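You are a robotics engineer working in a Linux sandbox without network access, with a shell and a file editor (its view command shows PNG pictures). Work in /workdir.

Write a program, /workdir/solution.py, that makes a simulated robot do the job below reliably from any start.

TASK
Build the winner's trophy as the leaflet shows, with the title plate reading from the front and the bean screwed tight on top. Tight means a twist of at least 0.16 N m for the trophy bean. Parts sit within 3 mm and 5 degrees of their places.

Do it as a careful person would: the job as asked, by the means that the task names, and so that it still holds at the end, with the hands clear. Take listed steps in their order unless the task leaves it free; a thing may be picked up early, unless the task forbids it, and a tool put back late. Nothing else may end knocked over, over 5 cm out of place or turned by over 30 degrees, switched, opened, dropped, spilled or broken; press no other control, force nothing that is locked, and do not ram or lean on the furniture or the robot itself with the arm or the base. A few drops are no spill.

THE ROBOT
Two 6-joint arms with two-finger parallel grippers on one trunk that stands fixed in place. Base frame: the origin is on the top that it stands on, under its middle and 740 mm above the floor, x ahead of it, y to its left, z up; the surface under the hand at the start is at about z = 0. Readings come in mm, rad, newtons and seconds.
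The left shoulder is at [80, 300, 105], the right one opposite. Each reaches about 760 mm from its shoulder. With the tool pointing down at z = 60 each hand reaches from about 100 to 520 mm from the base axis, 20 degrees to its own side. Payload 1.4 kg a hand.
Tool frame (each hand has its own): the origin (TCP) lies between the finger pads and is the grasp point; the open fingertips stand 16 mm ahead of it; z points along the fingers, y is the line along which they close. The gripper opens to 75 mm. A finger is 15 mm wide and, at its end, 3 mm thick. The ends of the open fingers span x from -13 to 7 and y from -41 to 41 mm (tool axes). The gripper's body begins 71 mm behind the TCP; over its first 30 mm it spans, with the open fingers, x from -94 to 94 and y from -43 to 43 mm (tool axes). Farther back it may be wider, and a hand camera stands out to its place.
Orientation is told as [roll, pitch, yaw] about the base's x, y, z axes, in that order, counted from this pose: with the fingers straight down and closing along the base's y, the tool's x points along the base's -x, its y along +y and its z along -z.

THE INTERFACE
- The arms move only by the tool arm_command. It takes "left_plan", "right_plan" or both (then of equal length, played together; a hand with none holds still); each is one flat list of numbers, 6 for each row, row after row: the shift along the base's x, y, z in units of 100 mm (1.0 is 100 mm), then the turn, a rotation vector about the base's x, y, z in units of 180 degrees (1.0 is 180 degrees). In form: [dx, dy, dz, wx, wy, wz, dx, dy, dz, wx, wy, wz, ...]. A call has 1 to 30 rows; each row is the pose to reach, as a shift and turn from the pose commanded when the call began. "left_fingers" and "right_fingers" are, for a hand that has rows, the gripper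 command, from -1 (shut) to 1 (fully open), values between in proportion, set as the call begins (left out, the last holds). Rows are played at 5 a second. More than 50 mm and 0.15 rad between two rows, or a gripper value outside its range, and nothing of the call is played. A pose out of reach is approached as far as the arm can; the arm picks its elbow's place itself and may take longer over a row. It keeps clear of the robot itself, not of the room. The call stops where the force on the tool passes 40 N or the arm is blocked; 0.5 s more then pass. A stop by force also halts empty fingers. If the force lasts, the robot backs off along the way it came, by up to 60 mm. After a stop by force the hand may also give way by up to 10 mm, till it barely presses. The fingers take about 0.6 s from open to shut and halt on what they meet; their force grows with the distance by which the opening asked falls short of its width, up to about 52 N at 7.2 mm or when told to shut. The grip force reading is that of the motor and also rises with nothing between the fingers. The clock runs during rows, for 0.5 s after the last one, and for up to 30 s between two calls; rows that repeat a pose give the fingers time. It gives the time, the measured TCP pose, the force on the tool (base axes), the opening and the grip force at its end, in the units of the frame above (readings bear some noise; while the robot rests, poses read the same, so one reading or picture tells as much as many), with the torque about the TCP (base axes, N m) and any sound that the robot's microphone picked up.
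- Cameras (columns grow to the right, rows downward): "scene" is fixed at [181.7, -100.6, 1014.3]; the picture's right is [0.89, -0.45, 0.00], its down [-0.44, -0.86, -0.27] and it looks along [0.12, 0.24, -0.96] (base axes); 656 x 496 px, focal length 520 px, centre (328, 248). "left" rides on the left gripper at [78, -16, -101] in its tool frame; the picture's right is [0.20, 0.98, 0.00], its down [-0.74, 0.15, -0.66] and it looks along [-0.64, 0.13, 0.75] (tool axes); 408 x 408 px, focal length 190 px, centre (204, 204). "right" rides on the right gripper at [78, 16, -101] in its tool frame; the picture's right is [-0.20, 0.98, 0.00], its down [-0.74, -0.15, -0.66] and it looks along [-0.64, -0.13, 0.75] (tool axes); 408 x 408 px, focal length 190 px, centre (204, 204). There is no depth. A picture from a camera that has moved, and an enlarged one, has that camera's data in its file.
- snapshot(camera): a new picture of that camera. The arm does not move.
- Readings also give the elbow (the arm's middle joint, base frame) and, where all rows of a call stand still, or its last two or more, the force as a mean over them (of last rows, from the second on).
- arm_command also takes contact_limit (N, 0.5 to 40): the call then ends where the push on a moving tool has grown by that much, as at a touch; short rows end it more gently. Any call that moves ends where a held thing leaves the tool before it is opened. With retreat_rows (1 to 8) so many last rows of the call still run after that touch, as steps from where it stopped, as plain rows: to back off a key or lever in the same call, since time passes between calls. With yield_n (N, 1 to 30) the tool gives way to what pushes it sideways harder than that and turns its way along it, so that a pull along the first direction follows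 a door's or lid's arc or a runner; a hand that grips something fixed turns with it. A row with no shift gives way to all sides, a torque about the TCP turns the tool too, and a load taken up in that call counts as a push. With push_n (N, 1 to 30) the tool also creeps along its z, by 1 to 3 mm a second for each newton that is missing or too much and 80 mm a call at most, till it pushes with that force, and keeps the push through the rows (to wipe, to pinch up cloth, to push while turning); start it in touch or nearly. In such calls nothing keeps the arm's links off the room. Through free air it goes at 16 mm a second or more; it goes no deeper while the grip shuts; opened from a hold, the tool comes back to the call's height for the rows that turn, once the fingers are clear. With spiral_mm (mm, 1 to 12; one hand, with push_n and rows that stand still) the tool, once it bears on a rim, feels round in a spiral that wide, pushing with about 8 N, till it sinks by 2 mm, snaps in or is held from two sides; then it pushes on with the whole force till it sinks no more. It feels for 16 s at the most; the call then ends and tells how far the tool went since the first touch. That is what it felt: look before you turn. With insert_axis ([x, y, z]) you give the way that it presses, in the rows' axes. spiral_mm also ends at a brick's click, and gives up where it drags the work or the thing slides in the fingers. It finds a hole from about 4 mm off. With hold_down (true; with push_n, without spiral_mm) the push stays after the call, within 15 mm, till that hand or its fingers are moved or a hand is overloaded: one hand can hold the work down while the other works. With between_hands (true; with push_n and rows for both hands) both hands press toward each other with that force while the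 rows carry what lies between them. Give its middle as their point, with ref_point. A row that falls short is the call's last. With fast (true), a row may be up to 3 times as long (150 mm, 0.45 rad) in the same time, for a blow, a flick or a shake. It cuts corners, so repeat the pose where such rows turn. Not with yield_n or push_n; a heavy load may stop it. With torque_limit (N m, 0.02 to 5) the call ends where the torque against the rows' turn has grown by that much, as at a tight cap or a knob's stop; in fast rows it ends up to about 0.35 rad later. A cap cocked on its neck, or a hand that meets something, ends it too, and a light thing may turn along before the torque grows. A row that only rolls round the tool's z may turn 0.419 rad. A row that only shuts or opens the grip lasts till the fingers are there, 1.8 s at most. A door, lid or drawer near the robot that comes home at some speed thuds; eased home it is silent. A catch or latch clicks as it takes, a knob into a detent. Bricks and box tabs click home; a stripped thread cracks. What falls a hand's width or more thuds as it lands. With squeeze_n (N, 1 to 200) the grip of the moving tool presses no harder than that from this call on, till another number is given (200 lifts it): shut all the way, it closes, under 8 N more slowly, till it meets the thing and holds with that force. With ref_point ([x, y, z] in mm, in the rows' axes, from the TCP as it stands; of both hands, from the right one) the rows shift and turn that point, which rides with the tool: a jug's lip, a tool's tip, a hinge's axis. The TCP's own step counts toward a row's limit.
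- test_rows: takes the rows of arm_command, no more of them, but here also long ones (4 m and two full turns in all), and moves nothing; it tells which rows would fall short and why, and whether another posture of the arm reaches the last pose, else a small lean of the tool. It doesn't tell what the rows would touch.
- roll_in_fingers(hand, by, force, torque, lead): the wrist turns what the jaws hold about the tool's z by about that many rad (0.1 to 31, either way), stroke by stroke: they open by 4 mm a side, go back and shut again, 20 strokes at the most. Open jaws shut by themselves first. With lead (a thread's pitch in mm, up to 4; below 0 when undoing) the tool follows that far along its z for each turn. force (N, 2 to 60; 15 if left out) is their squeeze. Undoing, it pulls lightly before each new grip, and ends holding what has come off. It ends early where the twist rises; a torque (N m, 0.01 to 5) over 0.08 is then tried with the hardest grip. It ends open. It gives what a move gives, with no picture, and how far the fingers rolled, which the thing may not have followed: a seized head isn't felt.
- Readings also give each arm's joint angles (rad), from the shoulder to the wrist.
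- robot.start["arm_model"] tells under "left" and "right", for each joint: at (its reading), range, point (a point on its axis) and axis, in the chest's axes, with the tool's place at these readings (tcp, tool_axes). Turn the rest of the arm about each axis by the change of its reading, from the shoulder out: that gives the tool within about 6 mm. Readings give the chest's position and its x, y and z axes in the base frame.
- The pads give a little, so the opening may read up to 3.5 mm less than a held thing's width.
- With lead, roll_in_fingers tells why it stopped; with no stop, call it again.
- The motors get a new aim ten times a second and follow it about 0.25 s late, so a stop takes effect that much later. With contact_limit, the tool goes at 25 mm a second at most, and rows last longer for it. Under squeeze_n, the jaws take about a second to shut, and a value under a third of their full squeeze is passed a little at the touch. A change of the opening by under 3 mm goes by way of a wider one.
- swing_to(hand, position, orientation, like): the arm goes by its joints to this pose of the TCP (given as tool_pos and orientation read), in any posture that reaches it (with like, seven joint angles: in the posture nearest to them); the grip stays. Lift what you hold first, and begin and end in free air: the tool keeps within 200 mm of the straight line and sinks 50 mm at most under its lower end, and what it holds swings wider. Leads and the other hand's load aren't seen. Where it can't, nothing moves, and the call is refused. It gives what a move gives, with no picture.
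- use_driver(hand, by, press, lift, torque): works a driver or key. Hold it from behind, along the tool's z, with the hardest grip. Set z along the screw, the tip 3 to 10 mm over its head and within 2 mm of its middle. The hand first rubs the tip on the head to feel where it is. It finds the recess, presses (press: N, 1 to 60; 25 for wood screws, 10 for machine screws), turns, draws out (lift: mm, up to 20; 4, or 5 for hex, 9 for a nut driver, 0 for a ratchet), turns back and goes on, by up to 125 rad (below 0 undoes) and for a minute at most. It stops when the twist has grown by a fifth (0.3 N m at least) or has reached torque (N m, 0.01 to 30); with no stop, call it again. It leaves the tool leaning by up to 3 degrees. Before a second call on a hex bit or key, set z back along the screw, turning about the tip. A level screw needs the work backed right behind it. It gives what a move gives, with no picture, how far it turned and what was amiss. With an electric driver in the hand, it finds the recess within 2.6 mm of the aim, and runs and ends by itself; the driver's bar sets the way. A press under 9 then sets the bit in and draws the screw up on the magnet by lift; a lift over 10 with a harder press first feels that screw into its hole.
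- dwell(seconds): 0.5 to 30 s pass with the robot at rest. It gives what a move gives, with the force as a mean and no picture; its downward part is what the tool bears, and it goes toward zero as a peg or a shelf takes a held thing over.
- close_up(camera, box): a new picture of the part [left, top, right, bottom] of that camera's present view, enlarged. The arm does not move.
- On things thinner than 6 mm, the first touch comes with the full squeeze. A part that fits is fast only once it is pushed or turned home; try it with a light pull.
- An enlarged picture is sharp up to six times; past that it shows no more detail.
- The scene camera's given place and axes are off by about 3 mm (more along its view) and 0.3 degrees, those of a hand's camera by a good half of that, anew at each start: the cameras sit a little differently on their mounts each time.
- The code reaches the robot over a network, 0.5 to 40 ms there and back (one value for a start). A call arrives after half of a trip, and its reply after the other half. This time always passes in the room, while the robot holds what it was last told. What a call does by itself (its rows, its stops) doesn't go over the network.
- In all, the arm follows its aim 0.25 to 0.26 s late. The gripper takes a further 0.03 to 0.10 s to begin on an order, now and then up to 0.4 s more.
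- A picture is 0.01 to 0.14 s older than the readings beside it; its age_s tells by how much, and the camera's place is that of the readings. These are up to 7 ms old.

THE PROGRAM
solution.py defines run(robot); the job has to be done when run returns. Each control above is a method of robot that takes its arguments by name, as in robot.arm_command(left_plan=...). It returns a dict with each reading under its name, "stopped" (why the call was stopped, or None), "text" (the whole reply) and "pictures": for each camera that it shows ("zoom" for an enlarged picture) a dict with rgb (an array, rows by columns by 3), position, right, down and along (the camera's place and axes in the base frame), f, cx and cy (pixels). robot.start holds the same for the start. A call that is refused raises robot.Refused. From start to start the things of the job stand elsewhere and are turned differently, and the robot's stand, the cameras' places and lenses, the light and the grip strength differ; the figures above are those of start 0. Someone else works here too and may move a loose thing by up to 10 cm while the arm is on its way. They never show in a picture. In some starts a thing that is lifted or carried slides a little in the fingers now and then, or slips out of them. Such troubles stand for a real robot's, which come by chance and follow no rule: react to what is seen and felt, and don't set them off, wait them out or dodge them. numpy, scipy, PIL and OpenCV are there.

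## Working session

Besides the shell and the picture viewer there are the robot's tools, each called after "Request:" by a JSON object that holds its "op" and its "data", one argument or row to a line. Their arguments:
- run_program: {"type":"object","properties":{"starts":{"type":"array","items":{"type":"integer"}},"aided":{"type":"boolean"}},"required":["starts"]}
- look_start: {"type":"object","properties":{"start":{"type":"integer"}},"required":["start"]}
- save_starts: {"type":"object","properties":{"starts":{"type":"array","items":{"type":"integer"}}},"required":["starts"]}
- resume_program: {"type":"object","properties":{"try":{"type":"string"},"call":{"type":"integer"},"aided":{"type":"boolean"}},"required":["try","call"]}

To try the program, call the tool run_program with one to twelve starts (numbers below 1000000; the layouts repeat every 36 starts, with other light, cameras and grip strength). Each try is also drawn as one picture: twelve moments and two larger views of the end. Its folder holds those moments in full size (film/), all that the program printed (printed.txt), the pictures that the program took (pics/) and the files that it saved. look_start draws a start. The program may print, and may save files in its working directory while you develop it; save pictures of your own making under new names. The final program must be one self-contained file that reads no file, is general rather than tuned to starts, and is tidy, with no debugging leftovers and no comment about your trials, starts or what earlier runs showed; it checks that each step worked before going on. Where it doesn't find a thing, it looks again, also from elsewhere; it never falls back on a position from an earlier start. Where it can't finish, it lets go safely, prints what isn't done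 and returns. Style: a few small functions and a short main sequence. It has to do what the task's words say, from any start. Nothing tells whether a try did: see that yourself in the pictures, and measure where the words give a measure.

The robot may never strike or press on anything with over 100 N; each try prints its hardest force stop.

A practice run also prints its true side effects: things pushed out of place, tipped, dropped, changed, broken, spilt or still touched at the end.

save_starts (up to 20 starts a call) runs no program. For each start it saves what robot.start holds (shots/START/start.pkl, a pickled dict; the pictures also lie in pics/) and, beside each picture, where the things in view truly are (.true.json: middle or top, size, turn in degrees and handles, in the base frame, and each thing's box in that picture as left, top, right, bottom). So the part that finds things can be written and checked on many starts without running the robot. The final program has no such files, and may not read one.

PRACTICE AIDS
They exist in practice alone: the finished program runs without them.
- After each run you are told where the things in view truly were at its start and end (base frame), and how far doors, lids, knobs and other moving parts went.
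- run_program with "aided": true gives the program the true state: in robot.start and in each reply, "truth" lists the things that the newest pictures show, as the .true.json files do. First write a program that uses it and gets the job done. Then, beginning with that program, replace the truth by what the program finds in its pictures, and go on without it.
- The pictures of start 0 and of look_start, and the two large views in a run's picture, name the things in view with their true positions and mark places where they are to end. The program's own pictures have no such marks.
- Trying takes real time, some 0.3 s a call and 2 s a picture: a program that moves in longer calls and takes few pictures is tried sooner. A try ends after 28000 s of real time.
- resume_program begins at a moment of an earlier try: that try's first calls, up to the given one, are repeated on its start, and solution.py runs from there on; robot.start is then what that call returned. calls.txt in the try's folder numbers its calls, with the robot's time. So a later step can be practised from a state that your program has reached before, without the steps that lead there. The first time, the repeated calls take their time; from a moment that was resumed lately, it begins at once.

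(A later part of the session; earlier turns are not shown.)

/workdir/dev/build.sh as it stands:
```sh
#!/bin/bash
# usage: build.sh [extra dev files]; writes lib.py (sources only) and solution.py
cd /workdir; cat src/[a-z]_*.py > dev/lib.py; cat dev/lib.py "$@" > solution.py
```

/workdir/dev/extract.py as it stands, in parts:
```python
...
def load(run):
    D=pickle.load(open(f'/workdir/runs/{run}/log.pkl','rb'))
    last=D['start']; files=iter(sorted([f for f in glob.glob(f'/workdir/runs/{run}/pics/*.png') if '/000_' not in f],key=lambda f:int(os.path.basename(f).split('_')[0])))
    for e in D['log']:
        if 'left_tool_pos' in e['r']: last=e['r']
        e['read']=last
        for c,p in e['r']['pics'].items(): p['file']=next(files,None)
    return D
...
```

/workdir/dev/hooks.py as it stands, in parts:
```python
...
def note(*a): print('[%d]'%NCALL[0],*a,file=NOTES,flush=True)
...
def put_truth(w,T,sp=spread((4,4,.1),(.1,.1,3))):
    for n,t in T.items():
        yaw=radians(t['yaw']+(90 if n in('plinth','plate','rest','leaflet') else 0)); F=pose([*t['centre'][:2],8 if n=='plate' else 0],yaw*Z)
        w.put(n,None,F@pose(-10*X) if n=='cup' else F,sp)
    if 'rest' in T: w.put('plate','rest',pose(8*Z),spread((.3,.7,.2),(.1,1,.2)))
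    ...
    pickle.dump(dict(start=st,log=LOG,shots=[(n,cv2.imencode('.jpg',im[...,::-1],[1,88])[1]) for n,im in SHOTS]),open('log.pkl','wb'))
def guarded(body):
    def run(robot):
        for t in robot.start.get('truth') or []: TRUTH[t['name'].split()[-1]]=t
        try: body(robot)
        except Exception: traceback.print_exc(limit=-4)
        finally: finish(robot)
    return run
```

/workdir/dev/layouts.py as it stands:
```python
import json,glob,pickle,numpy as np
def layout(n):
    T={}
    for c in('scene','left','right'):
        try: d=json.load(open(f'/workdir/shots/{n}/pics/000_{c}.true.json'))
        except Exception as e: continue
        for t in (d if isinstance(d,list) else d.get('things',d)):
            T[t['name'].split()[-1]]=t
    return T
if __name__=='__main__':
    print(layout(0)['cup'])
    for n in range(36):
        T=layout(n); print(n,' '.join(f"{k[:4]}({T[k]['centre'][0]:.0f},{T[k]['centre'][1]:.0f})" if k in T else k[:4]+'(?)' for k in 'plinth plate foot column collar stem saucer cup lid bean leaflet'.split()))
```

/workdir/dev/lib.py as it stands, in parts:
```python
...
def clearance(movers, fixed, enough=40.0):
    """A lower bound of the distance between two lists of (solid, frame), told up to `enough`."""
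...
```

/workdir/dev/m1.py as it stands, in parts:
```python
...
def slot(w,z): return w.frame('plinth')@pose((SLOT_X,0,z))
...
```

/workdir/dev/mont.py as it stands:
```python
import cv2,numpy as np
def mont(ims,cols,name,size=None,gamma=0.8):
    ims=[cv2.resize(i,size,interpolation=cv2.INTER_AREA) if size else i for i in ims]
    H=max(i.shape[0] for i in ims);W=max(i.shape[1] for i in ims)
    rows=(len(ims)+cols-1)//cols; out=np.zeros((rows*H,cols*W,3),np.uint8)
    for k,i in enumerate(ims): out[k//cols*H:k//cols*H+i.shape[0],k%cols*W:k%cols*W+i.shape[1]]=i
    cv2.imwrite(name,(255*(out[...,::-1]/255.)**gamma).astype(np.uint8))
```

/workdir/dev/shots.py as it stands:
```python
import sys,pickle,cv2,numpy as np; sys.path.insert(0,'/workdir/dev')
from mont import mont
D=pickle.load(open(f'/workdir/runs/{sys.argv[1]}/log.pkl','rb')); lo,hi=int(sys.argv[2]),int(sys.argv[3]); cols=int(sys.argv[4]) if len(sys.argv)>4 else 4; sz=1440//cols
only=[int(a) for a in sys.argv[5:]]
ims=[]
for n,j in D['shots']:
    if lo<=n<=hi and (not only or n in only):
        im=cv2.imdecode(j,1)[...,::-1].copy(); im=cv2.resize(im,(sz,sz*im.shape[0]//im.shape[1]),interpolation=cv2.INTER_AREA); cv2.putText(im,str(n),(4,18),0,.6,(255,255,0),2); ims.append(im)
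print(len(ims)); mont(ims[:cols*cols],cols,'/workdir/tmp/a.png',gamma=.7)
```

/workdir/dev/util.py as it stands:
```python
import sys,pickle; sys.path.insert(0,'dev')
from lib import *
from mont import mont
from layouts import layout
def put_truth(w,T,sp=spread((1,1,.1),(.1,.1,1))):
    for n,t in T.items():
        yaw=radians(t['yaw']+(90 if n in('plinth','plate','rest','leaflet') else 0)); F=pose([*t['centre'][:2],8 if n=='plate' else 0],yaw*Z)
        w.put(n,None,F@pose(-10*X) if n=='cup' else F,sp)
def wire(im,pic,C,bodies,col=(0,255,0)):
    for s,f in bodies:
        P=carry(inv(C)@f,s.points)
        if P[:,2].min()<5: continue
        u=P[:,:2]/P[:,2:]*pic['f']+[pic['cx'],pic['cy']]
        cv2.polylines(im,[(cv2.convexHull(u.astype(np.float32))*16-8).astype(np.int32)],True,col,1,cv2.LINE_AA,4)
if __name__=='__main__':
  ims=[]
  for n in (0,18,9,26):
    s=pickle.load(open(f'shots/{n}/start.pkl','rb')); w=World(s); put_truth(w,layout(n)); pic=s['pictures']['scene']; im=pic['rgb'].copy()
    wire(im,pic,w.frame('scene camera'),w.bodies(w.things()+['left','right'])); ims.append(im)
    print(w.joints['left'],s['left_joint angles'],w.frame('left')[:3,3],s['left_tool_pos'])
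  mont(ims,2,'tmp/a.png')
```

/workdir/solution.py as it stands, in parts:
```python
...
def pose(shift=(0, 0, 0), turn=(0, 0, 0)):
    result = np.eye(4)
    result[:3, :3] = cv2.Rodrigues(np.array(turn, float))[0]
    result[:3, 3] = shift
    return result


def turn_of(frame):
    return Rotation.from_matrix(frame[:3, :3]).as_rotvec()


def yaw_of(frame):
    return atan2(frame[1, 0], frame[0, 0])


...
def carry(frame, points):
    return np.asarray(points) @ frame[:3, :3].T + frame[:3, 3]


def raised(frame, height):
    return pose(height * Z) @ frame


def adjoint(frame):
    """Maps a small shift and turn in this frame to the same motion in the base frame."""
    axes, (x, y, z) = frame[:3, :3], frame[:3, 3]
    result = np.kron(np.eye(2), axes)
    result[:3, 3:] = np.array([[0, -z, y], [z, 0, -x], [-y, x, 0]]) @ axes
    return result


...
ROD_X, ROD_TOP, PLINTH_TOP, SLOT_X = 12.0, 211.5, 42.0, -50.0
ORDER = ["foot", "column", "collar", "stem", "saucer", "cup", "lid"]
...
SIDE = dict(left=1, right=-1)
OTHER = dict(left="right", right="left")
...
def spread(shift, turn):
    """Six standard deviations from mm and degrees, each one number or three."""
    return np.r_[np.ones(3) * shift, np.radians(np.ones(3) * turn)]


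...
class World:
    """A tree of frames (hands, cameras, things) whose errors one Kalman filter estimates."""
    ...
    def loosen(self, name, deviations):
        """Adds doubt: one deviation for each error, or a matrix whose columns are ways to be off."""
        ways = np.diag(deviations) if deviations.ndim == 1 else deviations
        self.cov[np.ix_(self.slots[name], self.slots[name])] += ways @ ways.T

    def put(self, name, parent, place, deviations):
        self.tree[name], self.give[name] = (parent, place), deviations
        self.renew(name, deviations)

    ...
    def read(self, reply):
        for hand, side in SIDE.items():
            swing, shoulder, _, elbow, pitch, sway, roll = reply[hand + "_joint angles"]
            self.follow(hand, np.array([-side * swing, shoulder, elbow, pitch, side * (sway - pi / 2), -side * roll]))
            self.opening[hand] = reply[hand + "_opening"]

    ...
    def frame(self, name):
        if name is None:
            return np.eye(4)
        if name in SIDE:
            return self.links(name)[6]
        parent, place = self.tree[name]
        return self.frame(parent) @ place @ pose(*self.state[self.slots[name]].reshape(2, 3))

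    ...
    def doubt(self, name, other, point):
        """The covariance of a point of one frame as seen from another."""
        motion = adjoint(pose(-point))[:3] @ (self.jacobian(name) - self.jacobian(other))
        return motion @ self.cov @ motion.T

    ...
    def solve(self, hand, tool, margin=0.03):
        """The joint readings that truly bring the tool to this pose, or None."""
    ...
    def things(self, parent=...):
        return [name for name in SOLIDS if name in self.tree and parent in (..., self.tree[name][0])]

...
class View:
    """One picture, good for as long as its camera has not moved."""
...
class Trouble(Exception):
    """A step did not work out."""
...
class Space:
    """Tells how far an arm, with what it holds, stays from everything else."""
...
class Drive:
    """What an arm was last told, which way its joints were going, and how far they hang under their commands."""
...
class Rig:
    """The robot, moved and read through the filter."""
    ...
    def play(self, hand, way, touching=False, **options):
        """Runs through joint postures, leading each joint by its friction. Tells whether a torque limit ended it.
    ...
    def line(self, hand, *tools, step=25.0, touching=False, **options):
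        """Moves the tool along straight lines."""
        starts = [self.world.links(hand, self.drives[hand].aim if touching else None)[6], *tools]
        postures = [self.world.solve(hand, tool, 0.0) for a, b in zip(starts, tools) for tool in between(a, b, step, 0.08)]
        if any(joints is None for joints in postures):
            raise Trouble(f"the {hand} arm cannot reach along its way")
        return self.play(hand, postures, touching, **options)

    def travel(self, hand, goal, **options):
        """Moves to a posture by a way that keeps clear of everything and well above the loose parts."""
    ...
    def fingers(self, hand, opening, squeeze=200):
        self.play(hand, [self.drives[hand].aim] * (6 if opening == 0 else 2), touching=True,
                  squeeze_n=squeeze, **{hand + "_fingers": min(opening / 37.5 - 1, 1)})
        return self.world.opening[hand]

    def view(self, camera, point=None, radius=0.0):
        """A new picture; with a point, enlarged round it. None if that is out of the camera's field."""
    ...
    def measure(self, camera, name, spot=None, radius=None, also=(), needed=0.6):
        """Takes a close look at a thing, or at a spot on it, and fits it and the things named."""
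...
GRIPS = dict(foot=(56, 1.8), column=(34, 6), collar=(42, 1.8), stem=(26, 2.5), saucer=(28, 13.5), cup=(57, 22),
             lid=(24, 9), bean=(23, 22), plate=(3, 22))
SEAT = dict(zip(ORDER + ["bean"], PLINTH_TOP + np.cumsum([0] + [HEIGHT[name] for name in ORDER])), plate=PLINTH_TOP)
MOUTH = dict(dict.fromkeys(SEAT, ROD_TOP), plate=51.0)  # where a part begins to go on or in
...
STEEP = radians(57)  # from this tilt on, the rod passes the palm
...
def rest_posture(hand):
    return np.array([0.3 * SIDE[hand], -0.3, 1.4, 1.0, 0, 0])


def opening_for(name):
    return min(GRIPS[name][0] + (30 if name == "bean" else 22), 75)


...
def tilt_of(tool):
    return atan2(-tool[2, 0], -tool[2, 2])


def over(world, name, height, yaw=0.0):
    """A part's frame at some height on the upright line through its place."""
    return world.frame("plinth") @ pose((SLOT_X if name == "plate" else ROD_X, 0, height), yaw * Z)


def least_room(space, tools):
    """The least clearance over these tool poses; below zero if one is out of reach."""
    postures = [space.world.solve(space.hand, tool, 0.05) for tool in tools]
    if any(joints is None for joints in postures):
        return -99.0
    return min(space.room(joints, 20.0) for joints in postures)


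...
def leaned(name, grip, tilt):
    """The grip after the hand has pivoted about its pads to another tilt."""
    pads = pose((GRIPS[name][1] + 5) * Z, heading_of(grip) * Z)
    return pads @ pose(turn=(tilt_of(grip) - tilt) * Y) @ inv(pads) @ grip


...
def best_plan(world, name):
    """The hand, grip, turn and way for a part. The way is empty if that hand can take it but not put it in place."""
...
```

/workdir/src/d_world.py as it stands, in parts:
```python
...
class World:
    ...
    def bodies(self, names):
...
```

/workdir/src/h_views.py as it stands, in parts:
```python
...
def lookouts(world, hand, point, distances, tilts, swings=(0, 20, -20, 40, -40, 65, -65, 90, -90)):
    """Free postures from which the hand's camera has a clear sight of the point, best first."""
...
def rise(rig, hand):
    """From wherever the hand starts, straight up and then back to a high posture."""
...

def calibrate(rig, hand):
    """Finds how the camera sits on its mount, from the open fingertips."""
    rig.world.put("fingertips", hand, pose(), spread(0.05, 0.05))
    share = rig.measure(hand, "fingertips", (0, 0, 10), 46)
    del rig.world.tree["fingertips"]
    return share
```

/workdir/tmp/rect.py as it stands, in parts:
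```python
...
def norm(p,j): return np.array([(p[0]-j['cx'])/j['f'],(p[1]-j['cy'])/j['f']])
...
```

```bash
cd /workdir && python - <<'EOF'
p='src/h_views.py'; s=open(p).read()
s=s.replace("\n\n\n\n\ndef calibrate","\n\n\ndef calibrate")
s=s.rstrip('\n')+'\n\n\n'
open(p,'w').write(s)
EOF
cat > src/j_steps.py <<'EOF'


# ---------------------------------------------------------------- handling one part

SQUEEZE = 35
IN_FINGERS = spread((1.0, 0.3, 1.0), (0.6, 1.5, 0.6))


def grip_of(world, name):
    return inv(world.frame(name)) @ world.frame(world.tree[name][0])


def miss(world, name):
    """Where the part's base is, counted from the mouth of its place."""
    return carry(inv(over(world, name, MOUTH[name])), world.frame(name)[:3, 3])


def book_held(world, hand, name, held):
    """A held part can slide and pivot along the pads, and a round one can spin, but it cannot leave their plane."""
    spin = spread(0, (0, 0, 3 * (name != "plate")))
    world.put(name, hand, held, np.c_[adjoint(inv(held)) * IN_FINGERS, spin])


def book_placed(world, name, yaw):
    place = inv(world.frame("plinth")) @ over(world, name, SEAT[name], yaw)
    world.put(name, "plinth", place, spread((0.4, 0.5, 0.8), (1, 1, 0.3) if name == "plate" else (0.3, 0.3, 3)))


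def close_on(rig, hand, name, grip, squeeze=SQUEEZE):
    """Shuts the fingers, which centre the part between them."""
    world = rig.world
    off = inv(world.frame(hand)) @ world.frame(name) @ grip
    width = rig.fingers(hand, 0, squeeze)
    note('closed',name,'%.1f'%width,off[:3,3],turn_of(off)*57.3,force(rig,hand))
    if not max(GRIPS[name][0] - 6, 1.2) < width < GRIPS[name][0] + (11 if name == "bean" else 4):
        raise Trouble(f"the fingers did not get the {name}")
    book_held(world, hand, name, pose(off[:3, 3] * (1, 0, 1), turn_of(off) * Y) @ inv(grip))


def make_way(rig, hand, tools):
    """Sends the other hand to rest if it is near where this one is to work."""
    world, other = rig.world, OTHER[hand]
    if least_room(Space(world, hand, 75, ignore=world.things()), tools) < 20:
        rig.travel(other, rest_posture(other))


def watch(rig, hand, name):
    """Brings a hand to where its camera sees the mouth of a part's place, out of the other hand's way."""
    world = rig.world
    point = over(world, name, MOUTH[name])[:3, 3]
    tilts = (30, 45, 15) if name == "plate" else (60, 45, 75, 30)
    rig.travel(hand, next(lookouts(world, hand, point, (260, 230, 300), tilts), rest_posture(hand)))


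def see_standing(rig, hand, name):
    """Checks through the hand's camera that a loose part is still where it was."""
    if name == "plate" and rig.world.tree[name][0] == "rest":
        share = rig.measure(hand, "rest", also=[name], needed=0.5)
    else:
        share = rig.measure(hand, name, needed=0.5)
    if (share or 0) < 0.5:
        raise Trouble(f"the {name} is not where it was")


def take(rig, hand, name, grip):
    world = rig.world
    make_way(rig, hand, [raised(world.frame(name) @ grip, height) for height in (0, 70)])
    rig.travel(hand, world.solve(hand, raised(world.frame(name) @ grip, 70)),
               squeeze_n=200, **{hand + "_fingers": opening_for(name) / 37.5 - 1})
    world.loosen(world.tree[name][0] or name, spread((1, 1, 0), (0, 0, 0.5)))
    for height, step in ((14, 15), (0, 2.5)):
        see_standing(rig, hand, name)
        rig.line(hand, raised(world.frame(name) @ grip, height), step=step, touching=height == 0)
    close_on(rig, hand, name, grip)
    rig.line(hand, raised(world.frame(hand), 25), step=8, touching=True)
    rig.line(hand, raised(world.frame(hand), 50))


def look_at_mouth(rig, hand, name):
    """Both cameras measure the held part against the rod or the slot."""
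    spot = (SLOT_X, 0, 60) if name == "plate" else (ROD_X, 0, ROD_TOP)
    radius = 58 if name == "plate" else dict(saucer=48, cup=55, bean=50).get(name, 36)
    for camera in (OTHER[hand], hand):
        rig.measure(camera, "plinth", spot, radius, also=[name], needed=0.5)
    note('seen',miss(rig.world,name),'sd',np.sqrt(np.diag(rig.world.doubt(name,'plinth',rig.world.frame(name)[:3,3]))),'in hand',rig.world.state[rig.world.slots[name]]*[1,1,1,57,57,57])


def enter(rig, hand, name, yaw):
    """Brings a held part over its place and starts it onto the rod or into the slot."""
    world = rig.world
    depth = min(MOUTH[name] - SEAT[name], 14)

    def at(height, shift=(0, 0, 0)):
        return pose(shift) @ over(world, name, MOUTH[name] + height, yaw) @ grip_of(world, name)

    rig.travel(hand, world.solve(hand, at(22)))
    watch(rig, OTHER[hand], name)
    world.loosen("plinth", spread((0.4, 0.4, 0), (0, 0, 0.2)))
    world.loosen(name, world.give[name])
    look_at_mouth(rig, hand, name)
    for _ in range(5):
        rig.line(hand, at(18), touching=True)
        rig.line(hand, at(5), step=2.5)
        look_at_mouth(rig, hand, name)
        if norm(miss(world, name)[:2]) > 2.8:
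            continue
        rig.line(hand, at(-4), step=1.5, touching=True)
        note('at -4',miss(world,name),force(rig,hand))
        if norm(miss(world, name)[:2]) > 2.8:
            continue
        rig.line(hand, at(-depth - 4), step=2.5, touching=True)
        note('pushed',miss(world,name),force(rig,hand))
        if name == "bean":
            return
        if miss(world, name)[2] > -0.7 * depth:
            circle = [min(t, 6, 2 * (4 * pi - t)) * np.array([np.cos(t), np.sin(t), 0]) for t in np.linspace(0, 4 * pi, 24)]
            rig.line(hand, *[at(-depth - 4, shift) for shift in circle], touching=True)
            note('wiggled',miss(world,name),force(rig,hand))
        world.loosen(name, world.give[name])
        look_at_mouth(rig, hand, name)
        if miss(world, name)[2] < -0.7 * depth and norm(miss(world, name)[:2]) < 3:
            return
    raise Trouble(f"the {name} does not go into its place")


def lower(rig, hand, name, yaw, way):
    """Follows the rod down; where the palm would meet its tip, the hand pivots on a light grip."""
    world = rig.world
    for (height, _), (next_height, _) in zip(way, way[1:]):
        if height == next_height:
            rig.line(hand, over(world, name, height, yaw) @ grip_of(world, name), step=10)
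            note('before pivot',miss(world,name),force(rig,hand))
            rig.fingers(hand, 0, 6)
            grip = grip_of(world, name)
            tilts = np.linspace(tilt_of(grip), STEEP, 6)[1:]
            rig.line(hand, *[over(world, name, height, yaw) @ leaned(name, grip, t) for t in tilts], touching=True)
            book_held(world, hand, name, inv(world.frame(hand)) @ over(world, name, MOUTH[name] + miss(world, name)[2], yaw))
            note('pivoted',miss(world,name),force(rig,hand),world.opening[hand],TRUTH[name])
            if DEBUG: rig.measure(hand,name,also=['plinth']); rig.measure(OTHER[hand],name,also=['plinth']); note('pivot seen',miss(world,name),world.state[world.slots[name]]*[1,1,1,57,57,57],TRUTH[name])
    grip = grip_of(world, name)
    rig.line(hand, over(world, name, way[-1][0] + 10, yaw) @ grip, step=10, touching=True)
    note('low',miss(world,name)+(0,0,MOUTH[name]-SEAT[name]),force(rig,hand))
    rig.line(hand, over(world, name, way[-1][0] - 2, yaw) @ grip, step=3, touching=True)
    note('seat',miss(world,name)+(0,0,MOUTH[name]-SEAT[name]),force(rig,hand))


def release(rig, hand, name):
    """Opens the fingers round a part that is in its place and draws them back."""
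    world = rig.world
    yaw = yaw_of(inv(world.frame("plinth")) @ world.frame(name))
    rig.line(hand, world.frame(hand), touching=True)
    rig.fingers(hand, GRIPS[name][0] + (24 if name == "bean" else 12))
    book_placed(world, name, 0.0 if name == "plate" else yaw)
    rig.line(hand, raised(world.frame(hand), 4) @ pose(-15 * Z), raised(world.frame(hand), 4) @ pose(-60 * Z), step=12)


def put_in_place(rig, name):
    world = rig.world
    hand, grip, yaw, way = best_plan(world, name)
    note('=====',name,hand,'tilt %.0f'%(tilt_of(grip)*57.3),'ends',way[-1][0]-SEAT[name],'yaw %.0f'%(yaw*57.3))
    take(rig, hand, name, grip)
    enter(rig, hand, name, yaw)
    if name != "plate":
        lower(rig, hand, name, yaw, way)
    release(rig, hand, name)
    watch(rig, hand, name)
    share = rig.measure(hand, name, also=["plinth"])
    note('seated',share,world.state[world.slots[name]]*[1,1,1,57,57,57],TRUTH[name],TRUTH['plinth'])
EOF
python - <<'EOF'
p='/workdir/dev/hooks.py'; s=open(p).read()
s=s.replace("def guarded(body):","""DEBUG=True
def force(rig,h): return np.array(rig.reply.get(h+'_mean force',rig.reply[h+'_contact_force']))
STATES={}
def save_state(rig,tag):
    rig.play('left',[rig.drives['left'].aim],touching=True)
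    d=dict(world=rig.world.__dict__,drives={h:d.__dict__ for h,d in rig.drives.items()},n=NCALL[0],truth=dict(TRUTH),lenses={k:dict(rgb=np.zeros((*v.size[::-1],3),np.uint8),f=v.focal,cx=v.centre[0],cy=v.centre[1]) for k,v in rig.lenses.items()},extra={k:v for k,v in rig.__dict__.items() if k not in('robot','reply','world','drives','lenses')})
    import zlib; open('state_%s_%d.pkl'%(tag,NCALL[0]),'wb').write(zlib.compress(pickle.dumps(d))); note('SAVED',tag,rig.reply['time'])
def load_state(robot):
    import zlib,base64; d=pickle.loads(zlib.decompress(base64.b64decode(STATE))); rig=Rig.__new__(Rig); rig.robot,rig.reply=robot,robot.start
    rig.world=World.__new__(World); rig.world.__dict__.update(d['world']); rig.drives={}
    for h,v in d['drives'].items(): rig.drives[h]=Drive.__new__(Drive); rig.drives[h].__dict__.update(v)
    rig.lenses={k:View(rig.world,k,p) for k,p in d['lenses'].items()}; NCALL[0]=d['n']; TRUTH.update(d['truth']); rig.__dict__.update(d['extra'])
    note('RESUMED',robot.start['time'],[np.abs(World(dict(robot.start,pictures={c:dict(position=[0,0,0],right=X,down=Y,along=Z) for c in('left','right','scene')})).motors[h]-rig.world.motors[h]).max() for h in SIDE]); return rig
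def guarded(body):""")
open(p,'w').write(s)
EOF
cat > dev/state.sh <<'EOF'
#!/bin/bash
# usage: state.sh path/to/state.pkl -> dev/state.py
echo "STATE='$(base64 -w0 $1)'" > /workdir/dev/state.py
EOF
chmod +x dev/state.sh
cat > dev/begin.py <<'EOF'
def begin(robot):
    rig=Rig(robot); w=rig.world
    for h in SIDE: note('cal',calibrate(rig,h),w.state[w.slots[h+' camera']])
    for h in SIDE: rise(rig,h)
    rig.view('scene'); [rig.view(h) for h in SIDE]
    put_truth(w,TRUTH); rig.measure('scene','plinth')
    for h in SIDE:
        rig.travel(h,next(lookouts(w,h,w.frame('plinth')[:3,3]+60*Z,(330,300,360),(30,45,20))))
        rig.measure(h,'plinth',(0,0,80),150)
        watch(rig,h,'foot'); rig.measure(h,'plinth',(ROD_X,0,ROD_TOP-15),40,needed=.5)
    return rig
def aided_step(rig,name):
    for k in range(3):
        try: put_in_place(rig,name); break
        except Trouble as e:
            note('TROUBLE',e)
            if 'is not where' not in str(e): raise
            rig.view('scene'); [rig.view(h) for h in SIDE]; note('again',TRUTH[name]); put_truth(rig.world,{n:TRUTH[n] for n in ([name] if name!='plate' else ['rest','plate'])})
            for h in SIDE:
                if rig.world.frame(h)[2,3]<70: rig.line(h,raised(rig.world.frame(h),70))
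    save_state(rig,name)
EOF
cat > dev/m2.py <<'EOF'
def body(robot):
    rig=begin(robot); save_state(rig,'begin')
    for name in ['plate']+ORDER: aided_step(rig,name)
run=guarded(body)
EOF
dev/build.sh dev/hooks.py dev/begin.py dev/m2.py; python -c "import ast;ast.parse(open('solution.py').read())"; python -m pyflakes solution.py 2>&1 | head
```

```text
python3.13: No module named pyflakes
```

Request:
{"op": "run_program", "data": {
  "starts": [7],
  "aided": true
}}

```text
start 7: the program ran to its end; ended at 74 s after 50 calls; force stops 0; side effects: trophy foot is still touched; picture: runs/020_start7/film.png
truly, at the start (base frame, mm): title plate middle [377.0, 216.0, 26.0], turned -114.0 degrees; trophy foot middle [176.0, -218.0, 9.0], turned 23.0 degrees; trophy column middle [127.0, -123.0, 17.0], turned 46.0 degrees; trophy collar middle [438.0, -124.0, 6.0], turned -103.0 degrees; trophy stem middle [227.0, 171.0, 10.0], turned -156.0 degrees; trophy saucer middle [142.0, -15.0, 10.0], turned -56.0 degrees; trophy cup middle [430.0, 41.0, 19.0], turned -57.0 degrees; trophy lid middle [157.0, -496.0, 9.0], turned -1.0 degrees; trophy bean middle [333.0, -289.0, 29.0], turned 165.0 degrees; plate rest middle [377.0, 216.0, 9.0], turned -114.0 degrees; trophy plinth middle [290.0, 0.0, 105.0], turned -90.0 degrees; leaflet middle [635.0, 0.0, 133.0], turned -90.0 degrees
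truly, at the end (base frame, mm): title plate middle [240.0, -1.0, 60.0], turned -90.0 degrees; trophy foot middle [182.0, -220.0, 9.0], turned 23.0 degrees; trophy column middle [127.0, -123.0, 17.0], turned 46.0 degrees; trophy collar middle [438.0, -124.0, 6.0], turned -103.0 degrees; trophy stem middle [227.0, 171.0, 10.0], turned -156.0 degrees; trophy saucer middle [142.0, -15.0, 10.0], turned -56.0 degrees; trophy cup middle [430.0, 41.0, 19.0], turned -57.0 degrees; trophy lid middle [157.0, -496.0, 9.0], turned -1.0 degrees; trophy bean middle [333.0, -289.0, 29.0], turned 165.0 degrees; trophy plinth middle [290.0, 0.0, 105.0], turned -90.0 degrees
Traceback (most recent call last):
  File "solution.py", line 1114, in aided_step
    try: put_in_place(rig,name); break
         ~~~~~~~~~~~~^^^^^^^^^^
  File "solution.py", line 1038, in put_in_place
    take(rig, hand, name, grip)
    ~~~~^^^^^^^^^^^^^^^^^^^^^^^
  File "solution.py", line 951, in take
    close_on(rig, hand, name, grip)
    ~~~~~~~~^^^^^^^^^^^^^^^^^^^^^^^
  File "solution.py", line 913, in close_on
    raise Trouble(f"the fingers did not get the {name}")
<run_path>.Trouble: the fingers did not get the foot
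```

```bash
cd /workdir && cat runs/020_start7/notes.txt && python dev/shots.py 020_start7 18 50 4
```

```text
[1]    fit left fingertips share 1.00 side 1.4 depth 2.4 (d 136 f 525)
[1] cal 0.9999999999999991 [-1.02  0.4  -2.38 -0.   -0.   -0.  ]
[2]    fit right fingertips share 0.94 side 1.4 depth -1.0 (d 136 f 525)
[2] cal 0.9387109002813014 [-1.01 -0.77  0.87  0.   -0.    0.  ]
[8]    fit scene plinth share 0.91 side 0.6 depth 7.9 (d 1084 f 1360)
[10]    fit left plinth share 0.90 side 15.2 depth 3.4 (d 367 f 302)
[12]    fit left plinth share 0.70 side 2.5 depth -0.0 (d 365 f 947)
[14]    fit right plinth share 0.94 side 10.4 depth 3.7 (d 363 f 298)
[16]    fit right plinth share 0.94 side 2.4 depth 0.9 (d 362 f 947)
[17] SAVED begin 19.7
[17] ===== plate left tilt 10 ends 0.0 yaw 0
[19]    fit left rest share 0.90 side 5.6 depth 1.2 (d 214 f 462)
[19]    fit left plate share 0.83 side 0.1 depth 0.1 (d 201 f 462)
[21]    fit left rest share 0.89 side 0.3 depth 0.1 (d 168 f 457)
[21]    fit left plate share 0.93 side 0.1 depth 0.1 (d 155 f 457)
[23] closed plate 2.3 [0.63 0.27 0.61] [0.23 0.31 0.03] [-0.62  0.49  0.97]
[26] !! left hand out of reach, approached as far as the arm can row 16 (row 16: the arm would meet the other arm; short by 14.0 mm and 0.052 rad)
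[28]    fit right plinth share 0.90 side 3.1 depth -1.3 (d 348 f 835)
[28]    fit right plate share 0.71 side 3.1 depth -0.9 (d 277 f 835)
[29]    fit left plinth share 0.79 side 3.0 depth -0.6 (d 235 f 539)
[29]    fit left plate share 0.98 side 0.8 depth 0.1 (d 144 f 539)
[29] seen [ 4.99  1.4  38.6 ] sd [0.4  0.58 0.54] in hand [ 0.04 -1.29  2.04  0.24  0.23 -0.03]
[32]    fit right plinth share 0.88 side 0.3 depth -0.0 (d 346 f 882)
[32]    fit right plate share 0.95 side 1.3 depth 0.8 (d 284 f 882)
[33]    fit left plinth share 0.85 side 0.8 depth -0.1 (d 209 f 488)
[33]    fit left plate share 0.97 side 0.1 depth -0.0 (d 144 f 488)
[33] seen [ 0.52 -1.45  8.82] sd [0.26 0.35 0.32] in hand [ 0.1  -1.19  2.15  0.33  0.17  0.04]
[34] at -4 [-0.69  0.03 -2.55] [ 0.3 -0.1  0.4]
[35] pushed [-0.2  -0.81 -7.64] [ 2.1 -2.5  5.1]
[36]    fit right plinth share 0.85 side 0.2 depth -0.2 (d 347 f 892)
[36]    fit right plate share 0.92 side 0.5 depth 0.3 (d 292 f 892)
[37]    fit left plinth share 0.85 side 0.5 depth -0.1 (d 196 f 459)
[37]    fit left plate share 0.97 side 0.2 depth -0.0 (d 144 f 459)
[37] seen [-0.38 -0.92 -8.26] sd [0.31 0.45 0.32] in hand [ 0.25 -1.36  1.84  0.07  0.09 -0.1 ]
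[42]    fit left plate share 0.96 side 1.4 depth -0.1 (d 259 f 769)
[42]    fit left plinth share 0.93 side 0.3 depth 0.4 (d 319 f 769)
[42] seated 0.962774273953544 [-0.24 -0.43  0.27  0.21  0.08 -0.11] {'name': 'title plate', 'centre': [240.0, -1.0, 60.0], 'size': [90.0, 3.0, 36.0], 'yaw': -90.0, 'tilt': 0, 'foot_top_z': [42.0, 78.0]} {'name': 'trophy plinth', 'centre': [290.0, 0.0, 105.0], 'size': [116.0, 130.0, 211.0], 'yaw': -90.0, 'tilt': 0, 'foot_top_z': [0.0, 211.0]}
[43] SAVED plate 59.8
[43] ===== foot left tilt 35 ends 0.0 yaw 19
[46]    fit left foot share 0.69 side 2.5 depth 2.3 (d 177 f 631)
[48]    fit left foot share 0.65 side 0.9 depth -0.8 (d 147 f 740)
[49] !! left hand out of reach, approached as far as the arm can row 1 (row 1: the arm would meet the other arm; short by 4.0 mm and 0.0 rad)
[50] closed foot 0.0 [ 6.48 -0.56 11.33] [-0.11  0.34  0.11] [-0.29  1.98  1.51]
[50] TROUBLE the fingers did not get the foot
11
```

View /workdir/tmp/a.png

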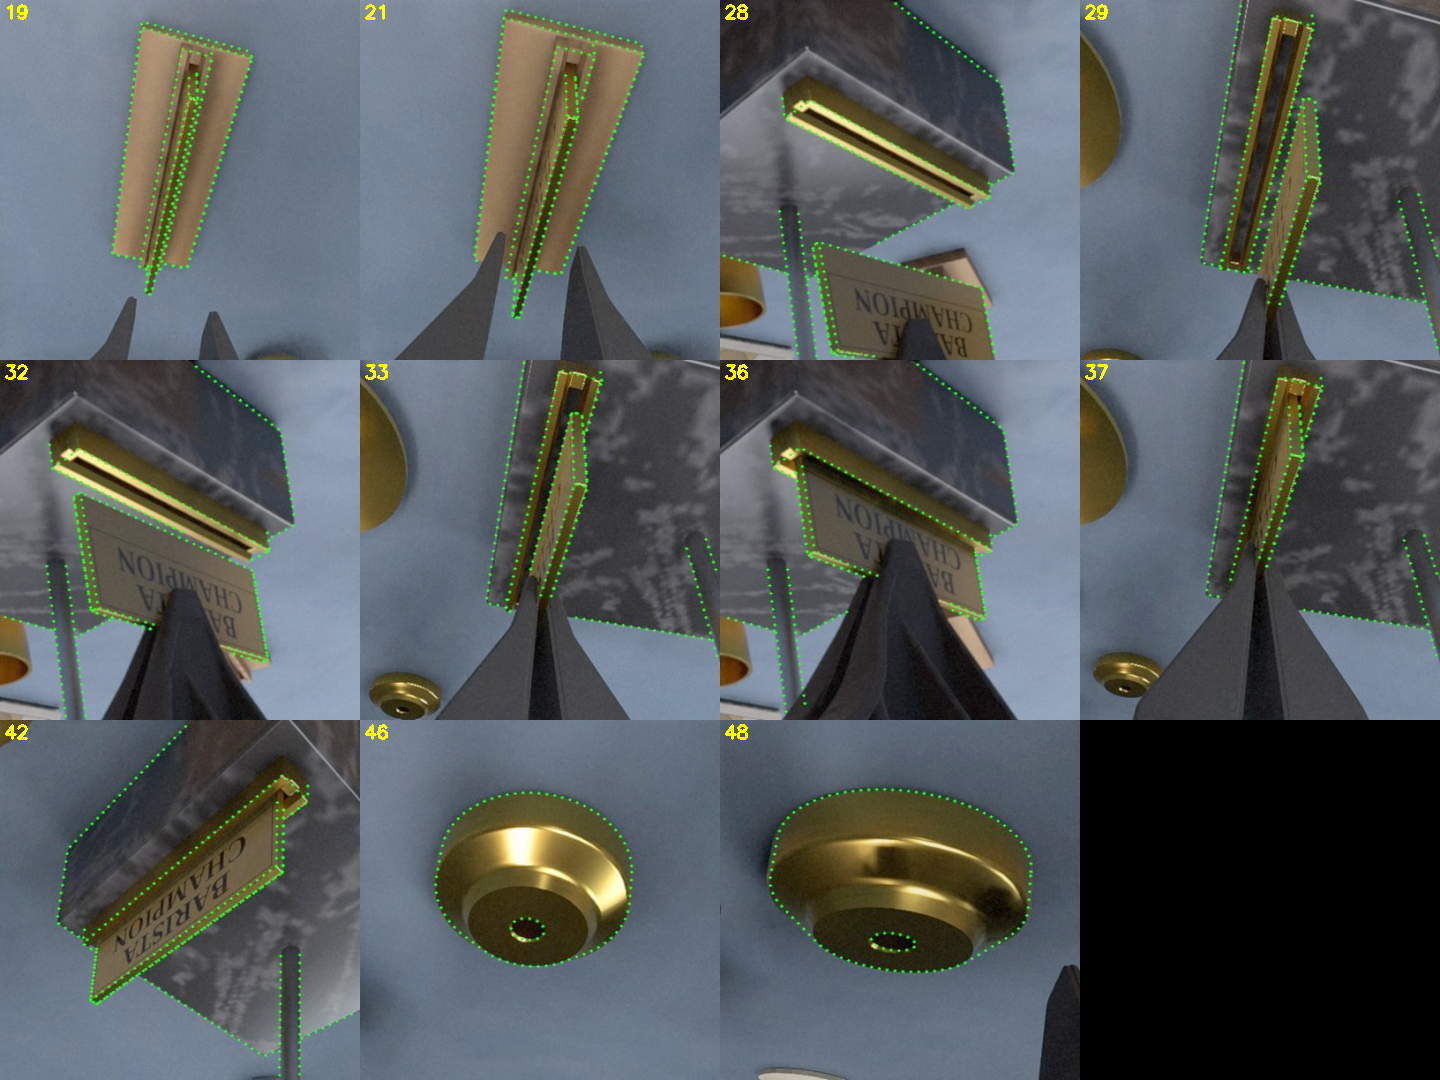

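```bash
cd /workdir && cat > tmp/t.py <<'EOF'
import sys; sys.path.insert(0,'dev')
from util import *
np.set_printoptions(precision=2,suppress=True,linewidth=170)
D=pickle.load(open('runs/020_start7/log.pkl','rb')); w=World(D['start'])
for e in D['log']:
    r=e['r']
    if 'left_tool_pos' not in r: continue
    w.read(r)
    A=w.bodies(['left']); B=w.bodies(['right'])
    best=min((clearance([a],[b],300),i,j) for i,a in enumerate(A) for j,b in enumerate(B))
    if best[0]<150 or any('reach' in k for k in r): print(e['n'],np.round(best,0),w.joints['left'],w.joints['right'],w.frame('left')[:3,3],w.frame('right')[:3,3],[ (k,v) for k,v in r.items() if 'reach' in k])
print([ (i,s.middle.round()) for i,(s,f) in enumerate(A)])
print(list(r))
EOF
python tmp/t.py; sed -n 24,28p runs/020_start7/calls.txt | cut -c1-400
```

```text
13 [53.  6. 14.] [-1.01 -0.65  1.88  0.81  0.11 -0.04] [ 0.99 -0.25  1.61  1.25 -0.03  0.06] [213.6   85.91 302.94] [207.51 -81.89 239.93] []
15 [91.  4.  0.] [-1.01 -0.65  1.88  0.81  0.11 -0.04] [ 0.94 -0.63  1.88  0.84 -0.06  0.02] [213.6   85.91 302.94] [222.21 -92.96 293.96] []
17 [91.  4.  0.] [-1.01 -0.65  1.88  0.81  0.11 -0.03] [ 0.94 -0.63  1.88  0.84 -0.06  0.02] [213.78  85.52 302.69] [222.18 -93.   293.16] []
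26 [ 7. 14.  3.] [-1.07  0.25  1.51  1.14 -0.07  0.5 ] [ 0.94 -0.64  1.88  0.84 -0.06  0.01] [240.45  -6.9  126.42] [222.6  -93.47 293.22] [('left hand out of reach, approached as far as the arm can', 'row 16 (row 16: the arm would meet the other arm; short by 14.0 mm and 0.052 rad)')]
27 [17. 14.  5.] [-1.07  0.25  1.51  1.14 -0.07  0.5 ] [ 1.11 -0.73  2.21  0.87 -0.07  0.05] [240.67  -7.3  126.96] [ 166.9  -107.62  178.9 ] []
30 [13. 14.  5.] [-1.08  0.25  1.54  1.1  -0.06  0.5 ] [ 1.11 -0.73  2.21  0.87 -0.07  0.05] [238.69  -9.73 118.97] [ 166.79 -107.84  178.15] []
31 [12. 14.  5.] [-1.08  0.27  1.6   1.04 -0.08  0.51] [ 1.11 -0.73  2.21  0.87 -0.07  0.05] [236.21 -10.21  97.21] [ 166.79 -107.84  178.15] []
34 [12. 14.  5.] [-1.08  0.28  1.64  1.01 -0.08  0.51] [ 1.11 -0.73  2.21  0.87 -0.07  0.05] [235.26  -9.15  85.19] [ 166.79 -107.84  178.15] []
35 [12. 14.  5.] [-1.08  0.28  1.66  0.99 -0.08  0.51] [ 1.11 -0.73  2.21  0.87 -0.07  0.05] [235.66  -9.89  80.17] [ 166.7  -108.02  178.01] []
38 [12. 14.  5.] [-1.08  0.28  1.66  0.99 -0.08  0.51] [ 1.11 -0.73  2.22  0.87 -0.07  0.05] [235.68  -9.78  80.26] [ 166.2  -108.03  177.26] []
39 [12. 14.  5.] [-1.08  0.28  1.66  0.99 -0.08  0.51] [ 1.11 -0.73  2.22  0.87 -0.07  0.05] [235.54  -9.86  80.25] [ 166.2  -108.03  177.26] []
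40 [22. 14.  5.] [-1.06  0.24  1.45  1.23 -0.08  0.53] [ 1.11 -0.73  2.22  0.87 -0.07  0.05] [237.73   1.48 142.46] [ 166.2  -108.03  177.26] []
41 [44.  6.  6.] [-1.12 -0.24  1.8   1.02  0.08 -0.06] [ 1.11 -0.73  2.22  0.87 -0.07  0.05] [197.68  42.22 193.64] [ 166.2  -108.03  177.26] []
43 [41.  6.  6.] [-1.12 -0.26  1.84  0.99  0.07 -0.06] [ 1.11 -0.73  2.22  0.87 -0.07  0.05] [194.67  43.4  189.08] [ 166.2  -108.03  177.26] []
45 [12.  5. 12.] [-1.34  0.58  1.29  0.61 -0.15  0.23] [-0.3  -0.3   1.41  1.    0.    0.  ] [ 167.25 -215.97   87.07] [ 363.69 -392.98  355.23] []
47 [ 5.  5. 12.] [-1.34  0.65  1.37  0.47 -0.15  0.23] [-0.3  -0.3   1.41  1.    0.    0.  ] [ 167.68 -223.55   38.29] [ 363.69 -392.98  355.23] []
49 [ 5.  5. 12.] [-1.34  0.65  1.37  0.47 -0.15  0.23] [-0.3  -0.3   1.41  1.    0.    0.  ] [ 167.62 -223.29   36.24] [ 363.74 -392.82  355.23] [('left hand out of reach, approached as far as the arm can', 'row 1 (row 1: the arm would meet the other arm; short by 4.0 mm and 0.0 rad)')]
50 [11.  6. 12.] [-1.35  0.65  1.37  0.44 -0.15  0.24] [-0.3  -0.3   1.41  1.    0.    0.  ] [ 166.78 -230.27   39.73] [ 363.74 -392.82  355.98] []
[(0, array([-11.,   3.,   2.])), (1, array([-26.,  12., -41.])), (2, array([-44.,   7., -56.])), (3, array([-11.,  -3.,   2.])), (4, array([-26., -12., -41.])), (5, array([-44.,  -7., -56.])), (6, array([-45.,   0., -84.])), (7, array([ -44.,    0., -156.])), (8, array([ -82.,    0., -110.])), (9, array([  84.,  -17., -110.])), (10, array([  32.,    0., -120.])), (11, array([  0.,   0., -30.])), (12, array([  0.,   0., 132.])), (13, array([122.,   0.,  30.])), (14, array([39.,  0., 26.]))]
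['stopped', 'time', 'left_tool_pos', 'left_orientation', 'left_contact_force', 'left_mean force', 'left_moment', 'left_opening', 'left_grip_force', 'left_joint angles', 'left_elbow', 'right_tool_pos', 'right_orientation', 'right_contact_force', 'right_mean force', 'right_moment', 'right_opening', 'right_grip_force', 'right_joint angles', 'right_elbow', "left joints allow a turn about the tool's z of", 'chest position', 'chest axes', 'truth', 'pics']
24 33.7 s arm_command
25 35.0 s arm_command
26 39.1 s arm_command
27 41.6 s arm_command
28 41.6 s close_up
```

View /workdir/runs/020_start7/film.png

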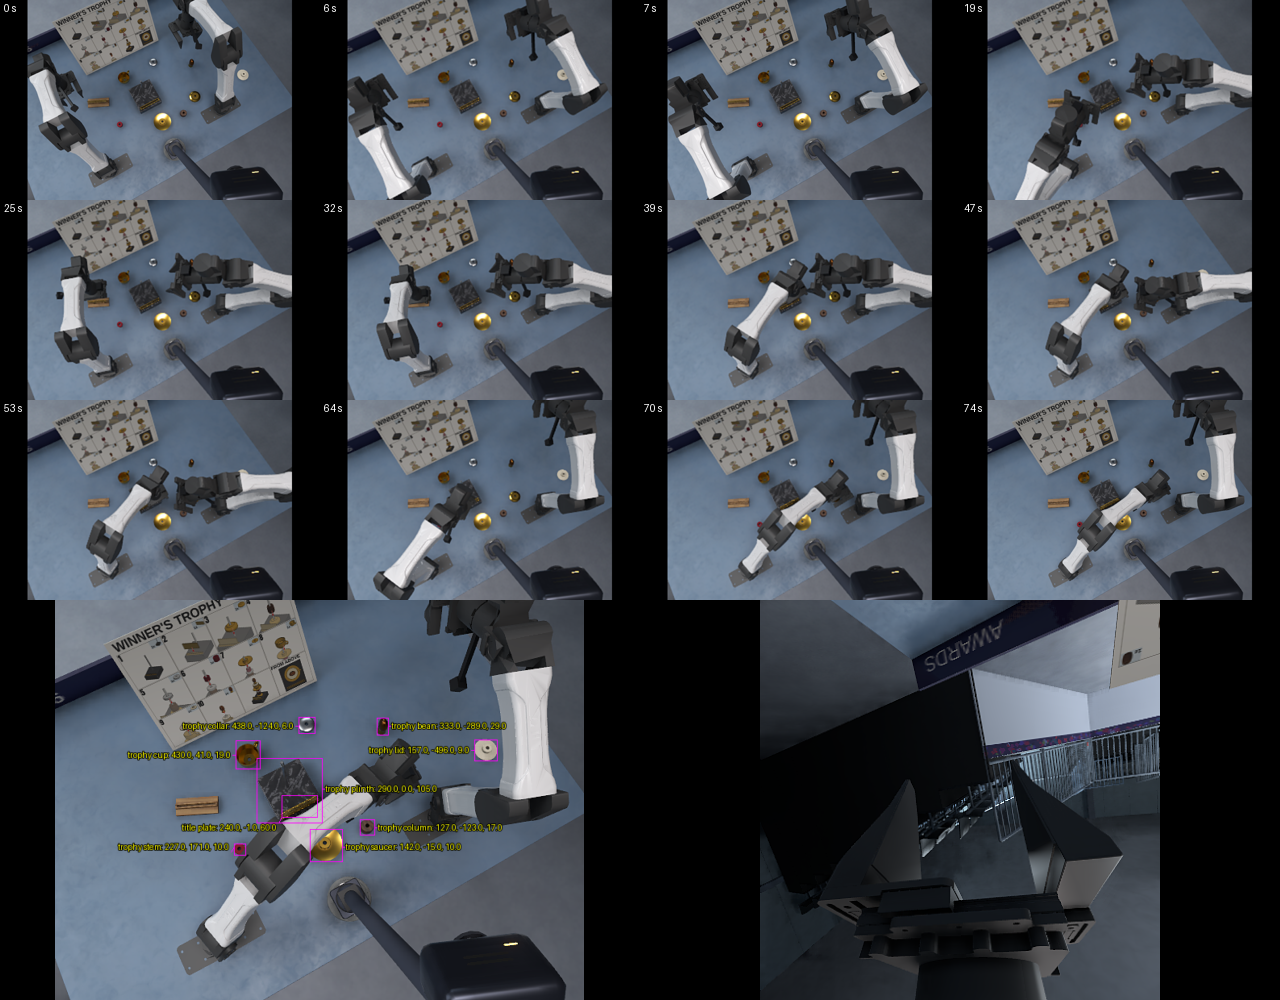

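```bash
cd /workdir && cat dev/extract.py | head -60; cat dev/ov.py; cat dev/mont.py
```

```text
import sys,pickle,time,glob,os; sys.path.insert(0,'/workdir/dev')
from util import *
np.set_printoptions(precision=2,suppress=True,linewidth=170)
def load(run):
    D=pickle.load(open(f'/workdir/runs/{run}/log.pkl','rb'))
    last=D['start']; files=iter(sorted([f for f in glob.glob(f'/workdir/runs/{run}/pics/*.png') if '/000_' not in f],key=lambda f:int(os.path.basename(f).split('_')[0])))
    for e in D['log']:
        if 'left_tool_pos' in e['r']: last=e['r']
        e['read']=last
        for c,p in e['r']['pics'].items(): p['file']=next(files,None)
    return D
def pic(e):
    (c,p),=e['r']['pics'].items(); return dict(p,rgb=cv2.imread(p['file'])[...,::-1].copy())
def extract(run):
    D=load(run); w=World(D['start']); T={t['name'].split()[-1]:t for t in D['start']['truth']}; out=[]; groups=[]
    for e in D['log']:
        for t in e['r'].get('truth') or []: T[t['name'].split()[-1]]=t
        if e['control']=='arm_command': groups.append([])
        elif e['r']['pics'] and e['args']['camera']!='scene' and groups: groups[-1].append((e,dict(T)))
    for g in groups:
        if not g or len({e['args']['camera'] for e,_ in g})>1: continue
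        e,T=min(g,key=lambda a:list(a[0]['r']['pics'].values())[0]['f']); h=e['args']['camera']
        if list(e['r']['pics'].values())[0]['f']>450: continue
        w=World(D['start']); w.read(e['read']); put_truth(w,T,spread((.4,.4,.1),(.05,.05,.4)))
        w.renew(h,np.r_[np.zeros(21),spread(12,3)]); w.renew(h+' camera',np.zeros(6)); names=[n for n in ['plinth']+ORDER+['bean','plate'] if n in T]
        v=View(w,h,pic(e)); O=[(n,*outline(v,n,4)) for n in names]
        P=np.vstack([carry(w.frame(n),s) for n,s,_ in O]); N=np.vstack([k for _,_,k in O])
        if len(P)<60: continue
        k=len(P)//250+1; P,N=P[::k],N[::k]
        C=w.frame(v.camera); L=carry(inv(C),P); F=cv2.GaussianBlur(v.colour,(0,0),2*v.focal/190); F0=F[...,:1]+25; gx=cv2.Sobel(F,-1,1,0)/F0; gy=cv2.Sobel(F,-1,0,1)/F0
        gr=np.radians(np.mgrid[-9:9.1:.7,-9:9.1:.7,-7:7.1:1.4].reshape(3,-1).T); sc=[]
        for Rm in np.array_split(Rotation.from_rotvec(gr).as_matrix(),10):
            q=L@Rm; p=np.clip((q[...,:2]/q[...,2:]*v.focal+v.centre).astype(int),0,407); m=norm(gx[p[...,1],p[...,0]]*N[:,:1]+gy[p[...,1],p[...,0]]*N[:,1:],axis=2); sc.append((m/(m+.2)).mean(1))
        d=inv(w.frame(h))@C@pose(turn=gr[np.concatenate(sc).argmax()])@inv(C)@w.frame(h)
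        sl=w.slots[h][21:]; w.state[sl]=np.r_[d[:3,3],turn_of(d)]
        # camera-centred doubt
        A=inv(adjoint(w.frame(h)))@adjoint(C); order=sorted(O,key=lambda o:-len(o[1]))
        for it,(a,b) in enumerate(((8,1.5),(4,.8),(4,.8))):
            st=w.state[sl].copy(); put_truth(w,T,spread((.4,.4,.1),(.05,.05,.4))); w.cov[sl]=0; w.cov[:,sl]=0; w.cov[np.ix_(sl,sl)]=A@np.diag(spread(a,b)**2)@A.T
            sh={n:fit(v,n,.6) for n,_,_ in order}
        for e2,_ in g:
            if e2 is not e:
                v2=View(w,h,pic(e2))
                for n in names: fit(v2,n,.65)
        sd=np.sqrt(np.diag(w.cov)[sl]); good=[n for n,s in sh.items() if s and s>.6]
        out.append(dict(run=run,h=h,n=e['n'],q=w.joints[h].copy(),true=w.frame(h),cov=w.cov[np.ix_(sl,sl)].copy(),good=good,sh=sh))
    return out
if __name__=='__main__':
    for run in sys.argv[1:]:
        o=extract(run); pickle.dump(o,open(f'/workdir/tmp/ex_{run}.pkl','wb'))
        print(run,len(o),np.median([np.sqrt(np.diag(a['cov'])) for a in o],0)*[1,1,1,57,57,57],[len(a['good']) for a in o])
import sys; sys.path.insert(0,'dev')
from extract import *
def edges3(im,p,C,frame,spans,col):
    P=carry(inv(C)@frame,corners(*spans)); u=(P[:,:2]/P[:,2:]*p['f']+[p['cx'],p['cy']])*2
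    for i in range(8):
        for b in (1,2,4):
            if not i&b: cv2.line(im,tuple((u[i]*16-8).astype(int)),tuple((u[i|b]*16-8).astype(int)),col,1,cv2.LINE_AA,4)
if __name__=='__main__':
    D=load('015_start4'); ims=[]
    for e in D['log']:
        if e['n'] in (18,27):
            p=pic(e); im=cv2.resize((255*(p['rgb']/255.)**.7).astype(np.uint8),None,fx=2,fy=2,interpolation=cv2.INTER_CUBIC); ims.append(im[:,150:650])
    for e in D['log']:
        if e['n'] in (18,):
            p=pic(e); im=cv2.resize((255*(p['rgb']/255.)**.7).astype(np.uint8),None,fx=2,fy=2,interpolation=cv2.INTER_CUBIC); T=e['tree']; C=T['left camera'][1]
            edges3(im,p,C,T['plate'][1],((-1.5,1.5),(-45,45),(0,36)),(0,255,0)); edges3(im,p,C,T['rest'][1],((-22,22),(-52,52),(0,7)),(255,0,0)); ims.append(im[:,150:650])
    mont(ims,3,'tmp/a.png',gamma=1)
import cv2,numpy as np
def mont(ims,cols,name,size=None,gamma=0.8):
    ims=[cv2.resize(i,size,interpolation=cv2.INTER_AREA) if size else i for i in ims]
    H=max(i.shape[0] for i in ims);W=max(i.shape[1] for i in ims)
    rows=(len(ims)+cols-1)//cols; out=np.zeros((rows*H,cols*W,3),np.uint8)
    for k,i in enumerate(ims): out[k//cols*H:k//cols*H+i.shape[0],k%cols*W:k%cols*W+i.shape[1]]=i
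    cv2.imwrite(name,(255*(out[...,::-1]/255.)**gamma).astype(np.uint8))
```

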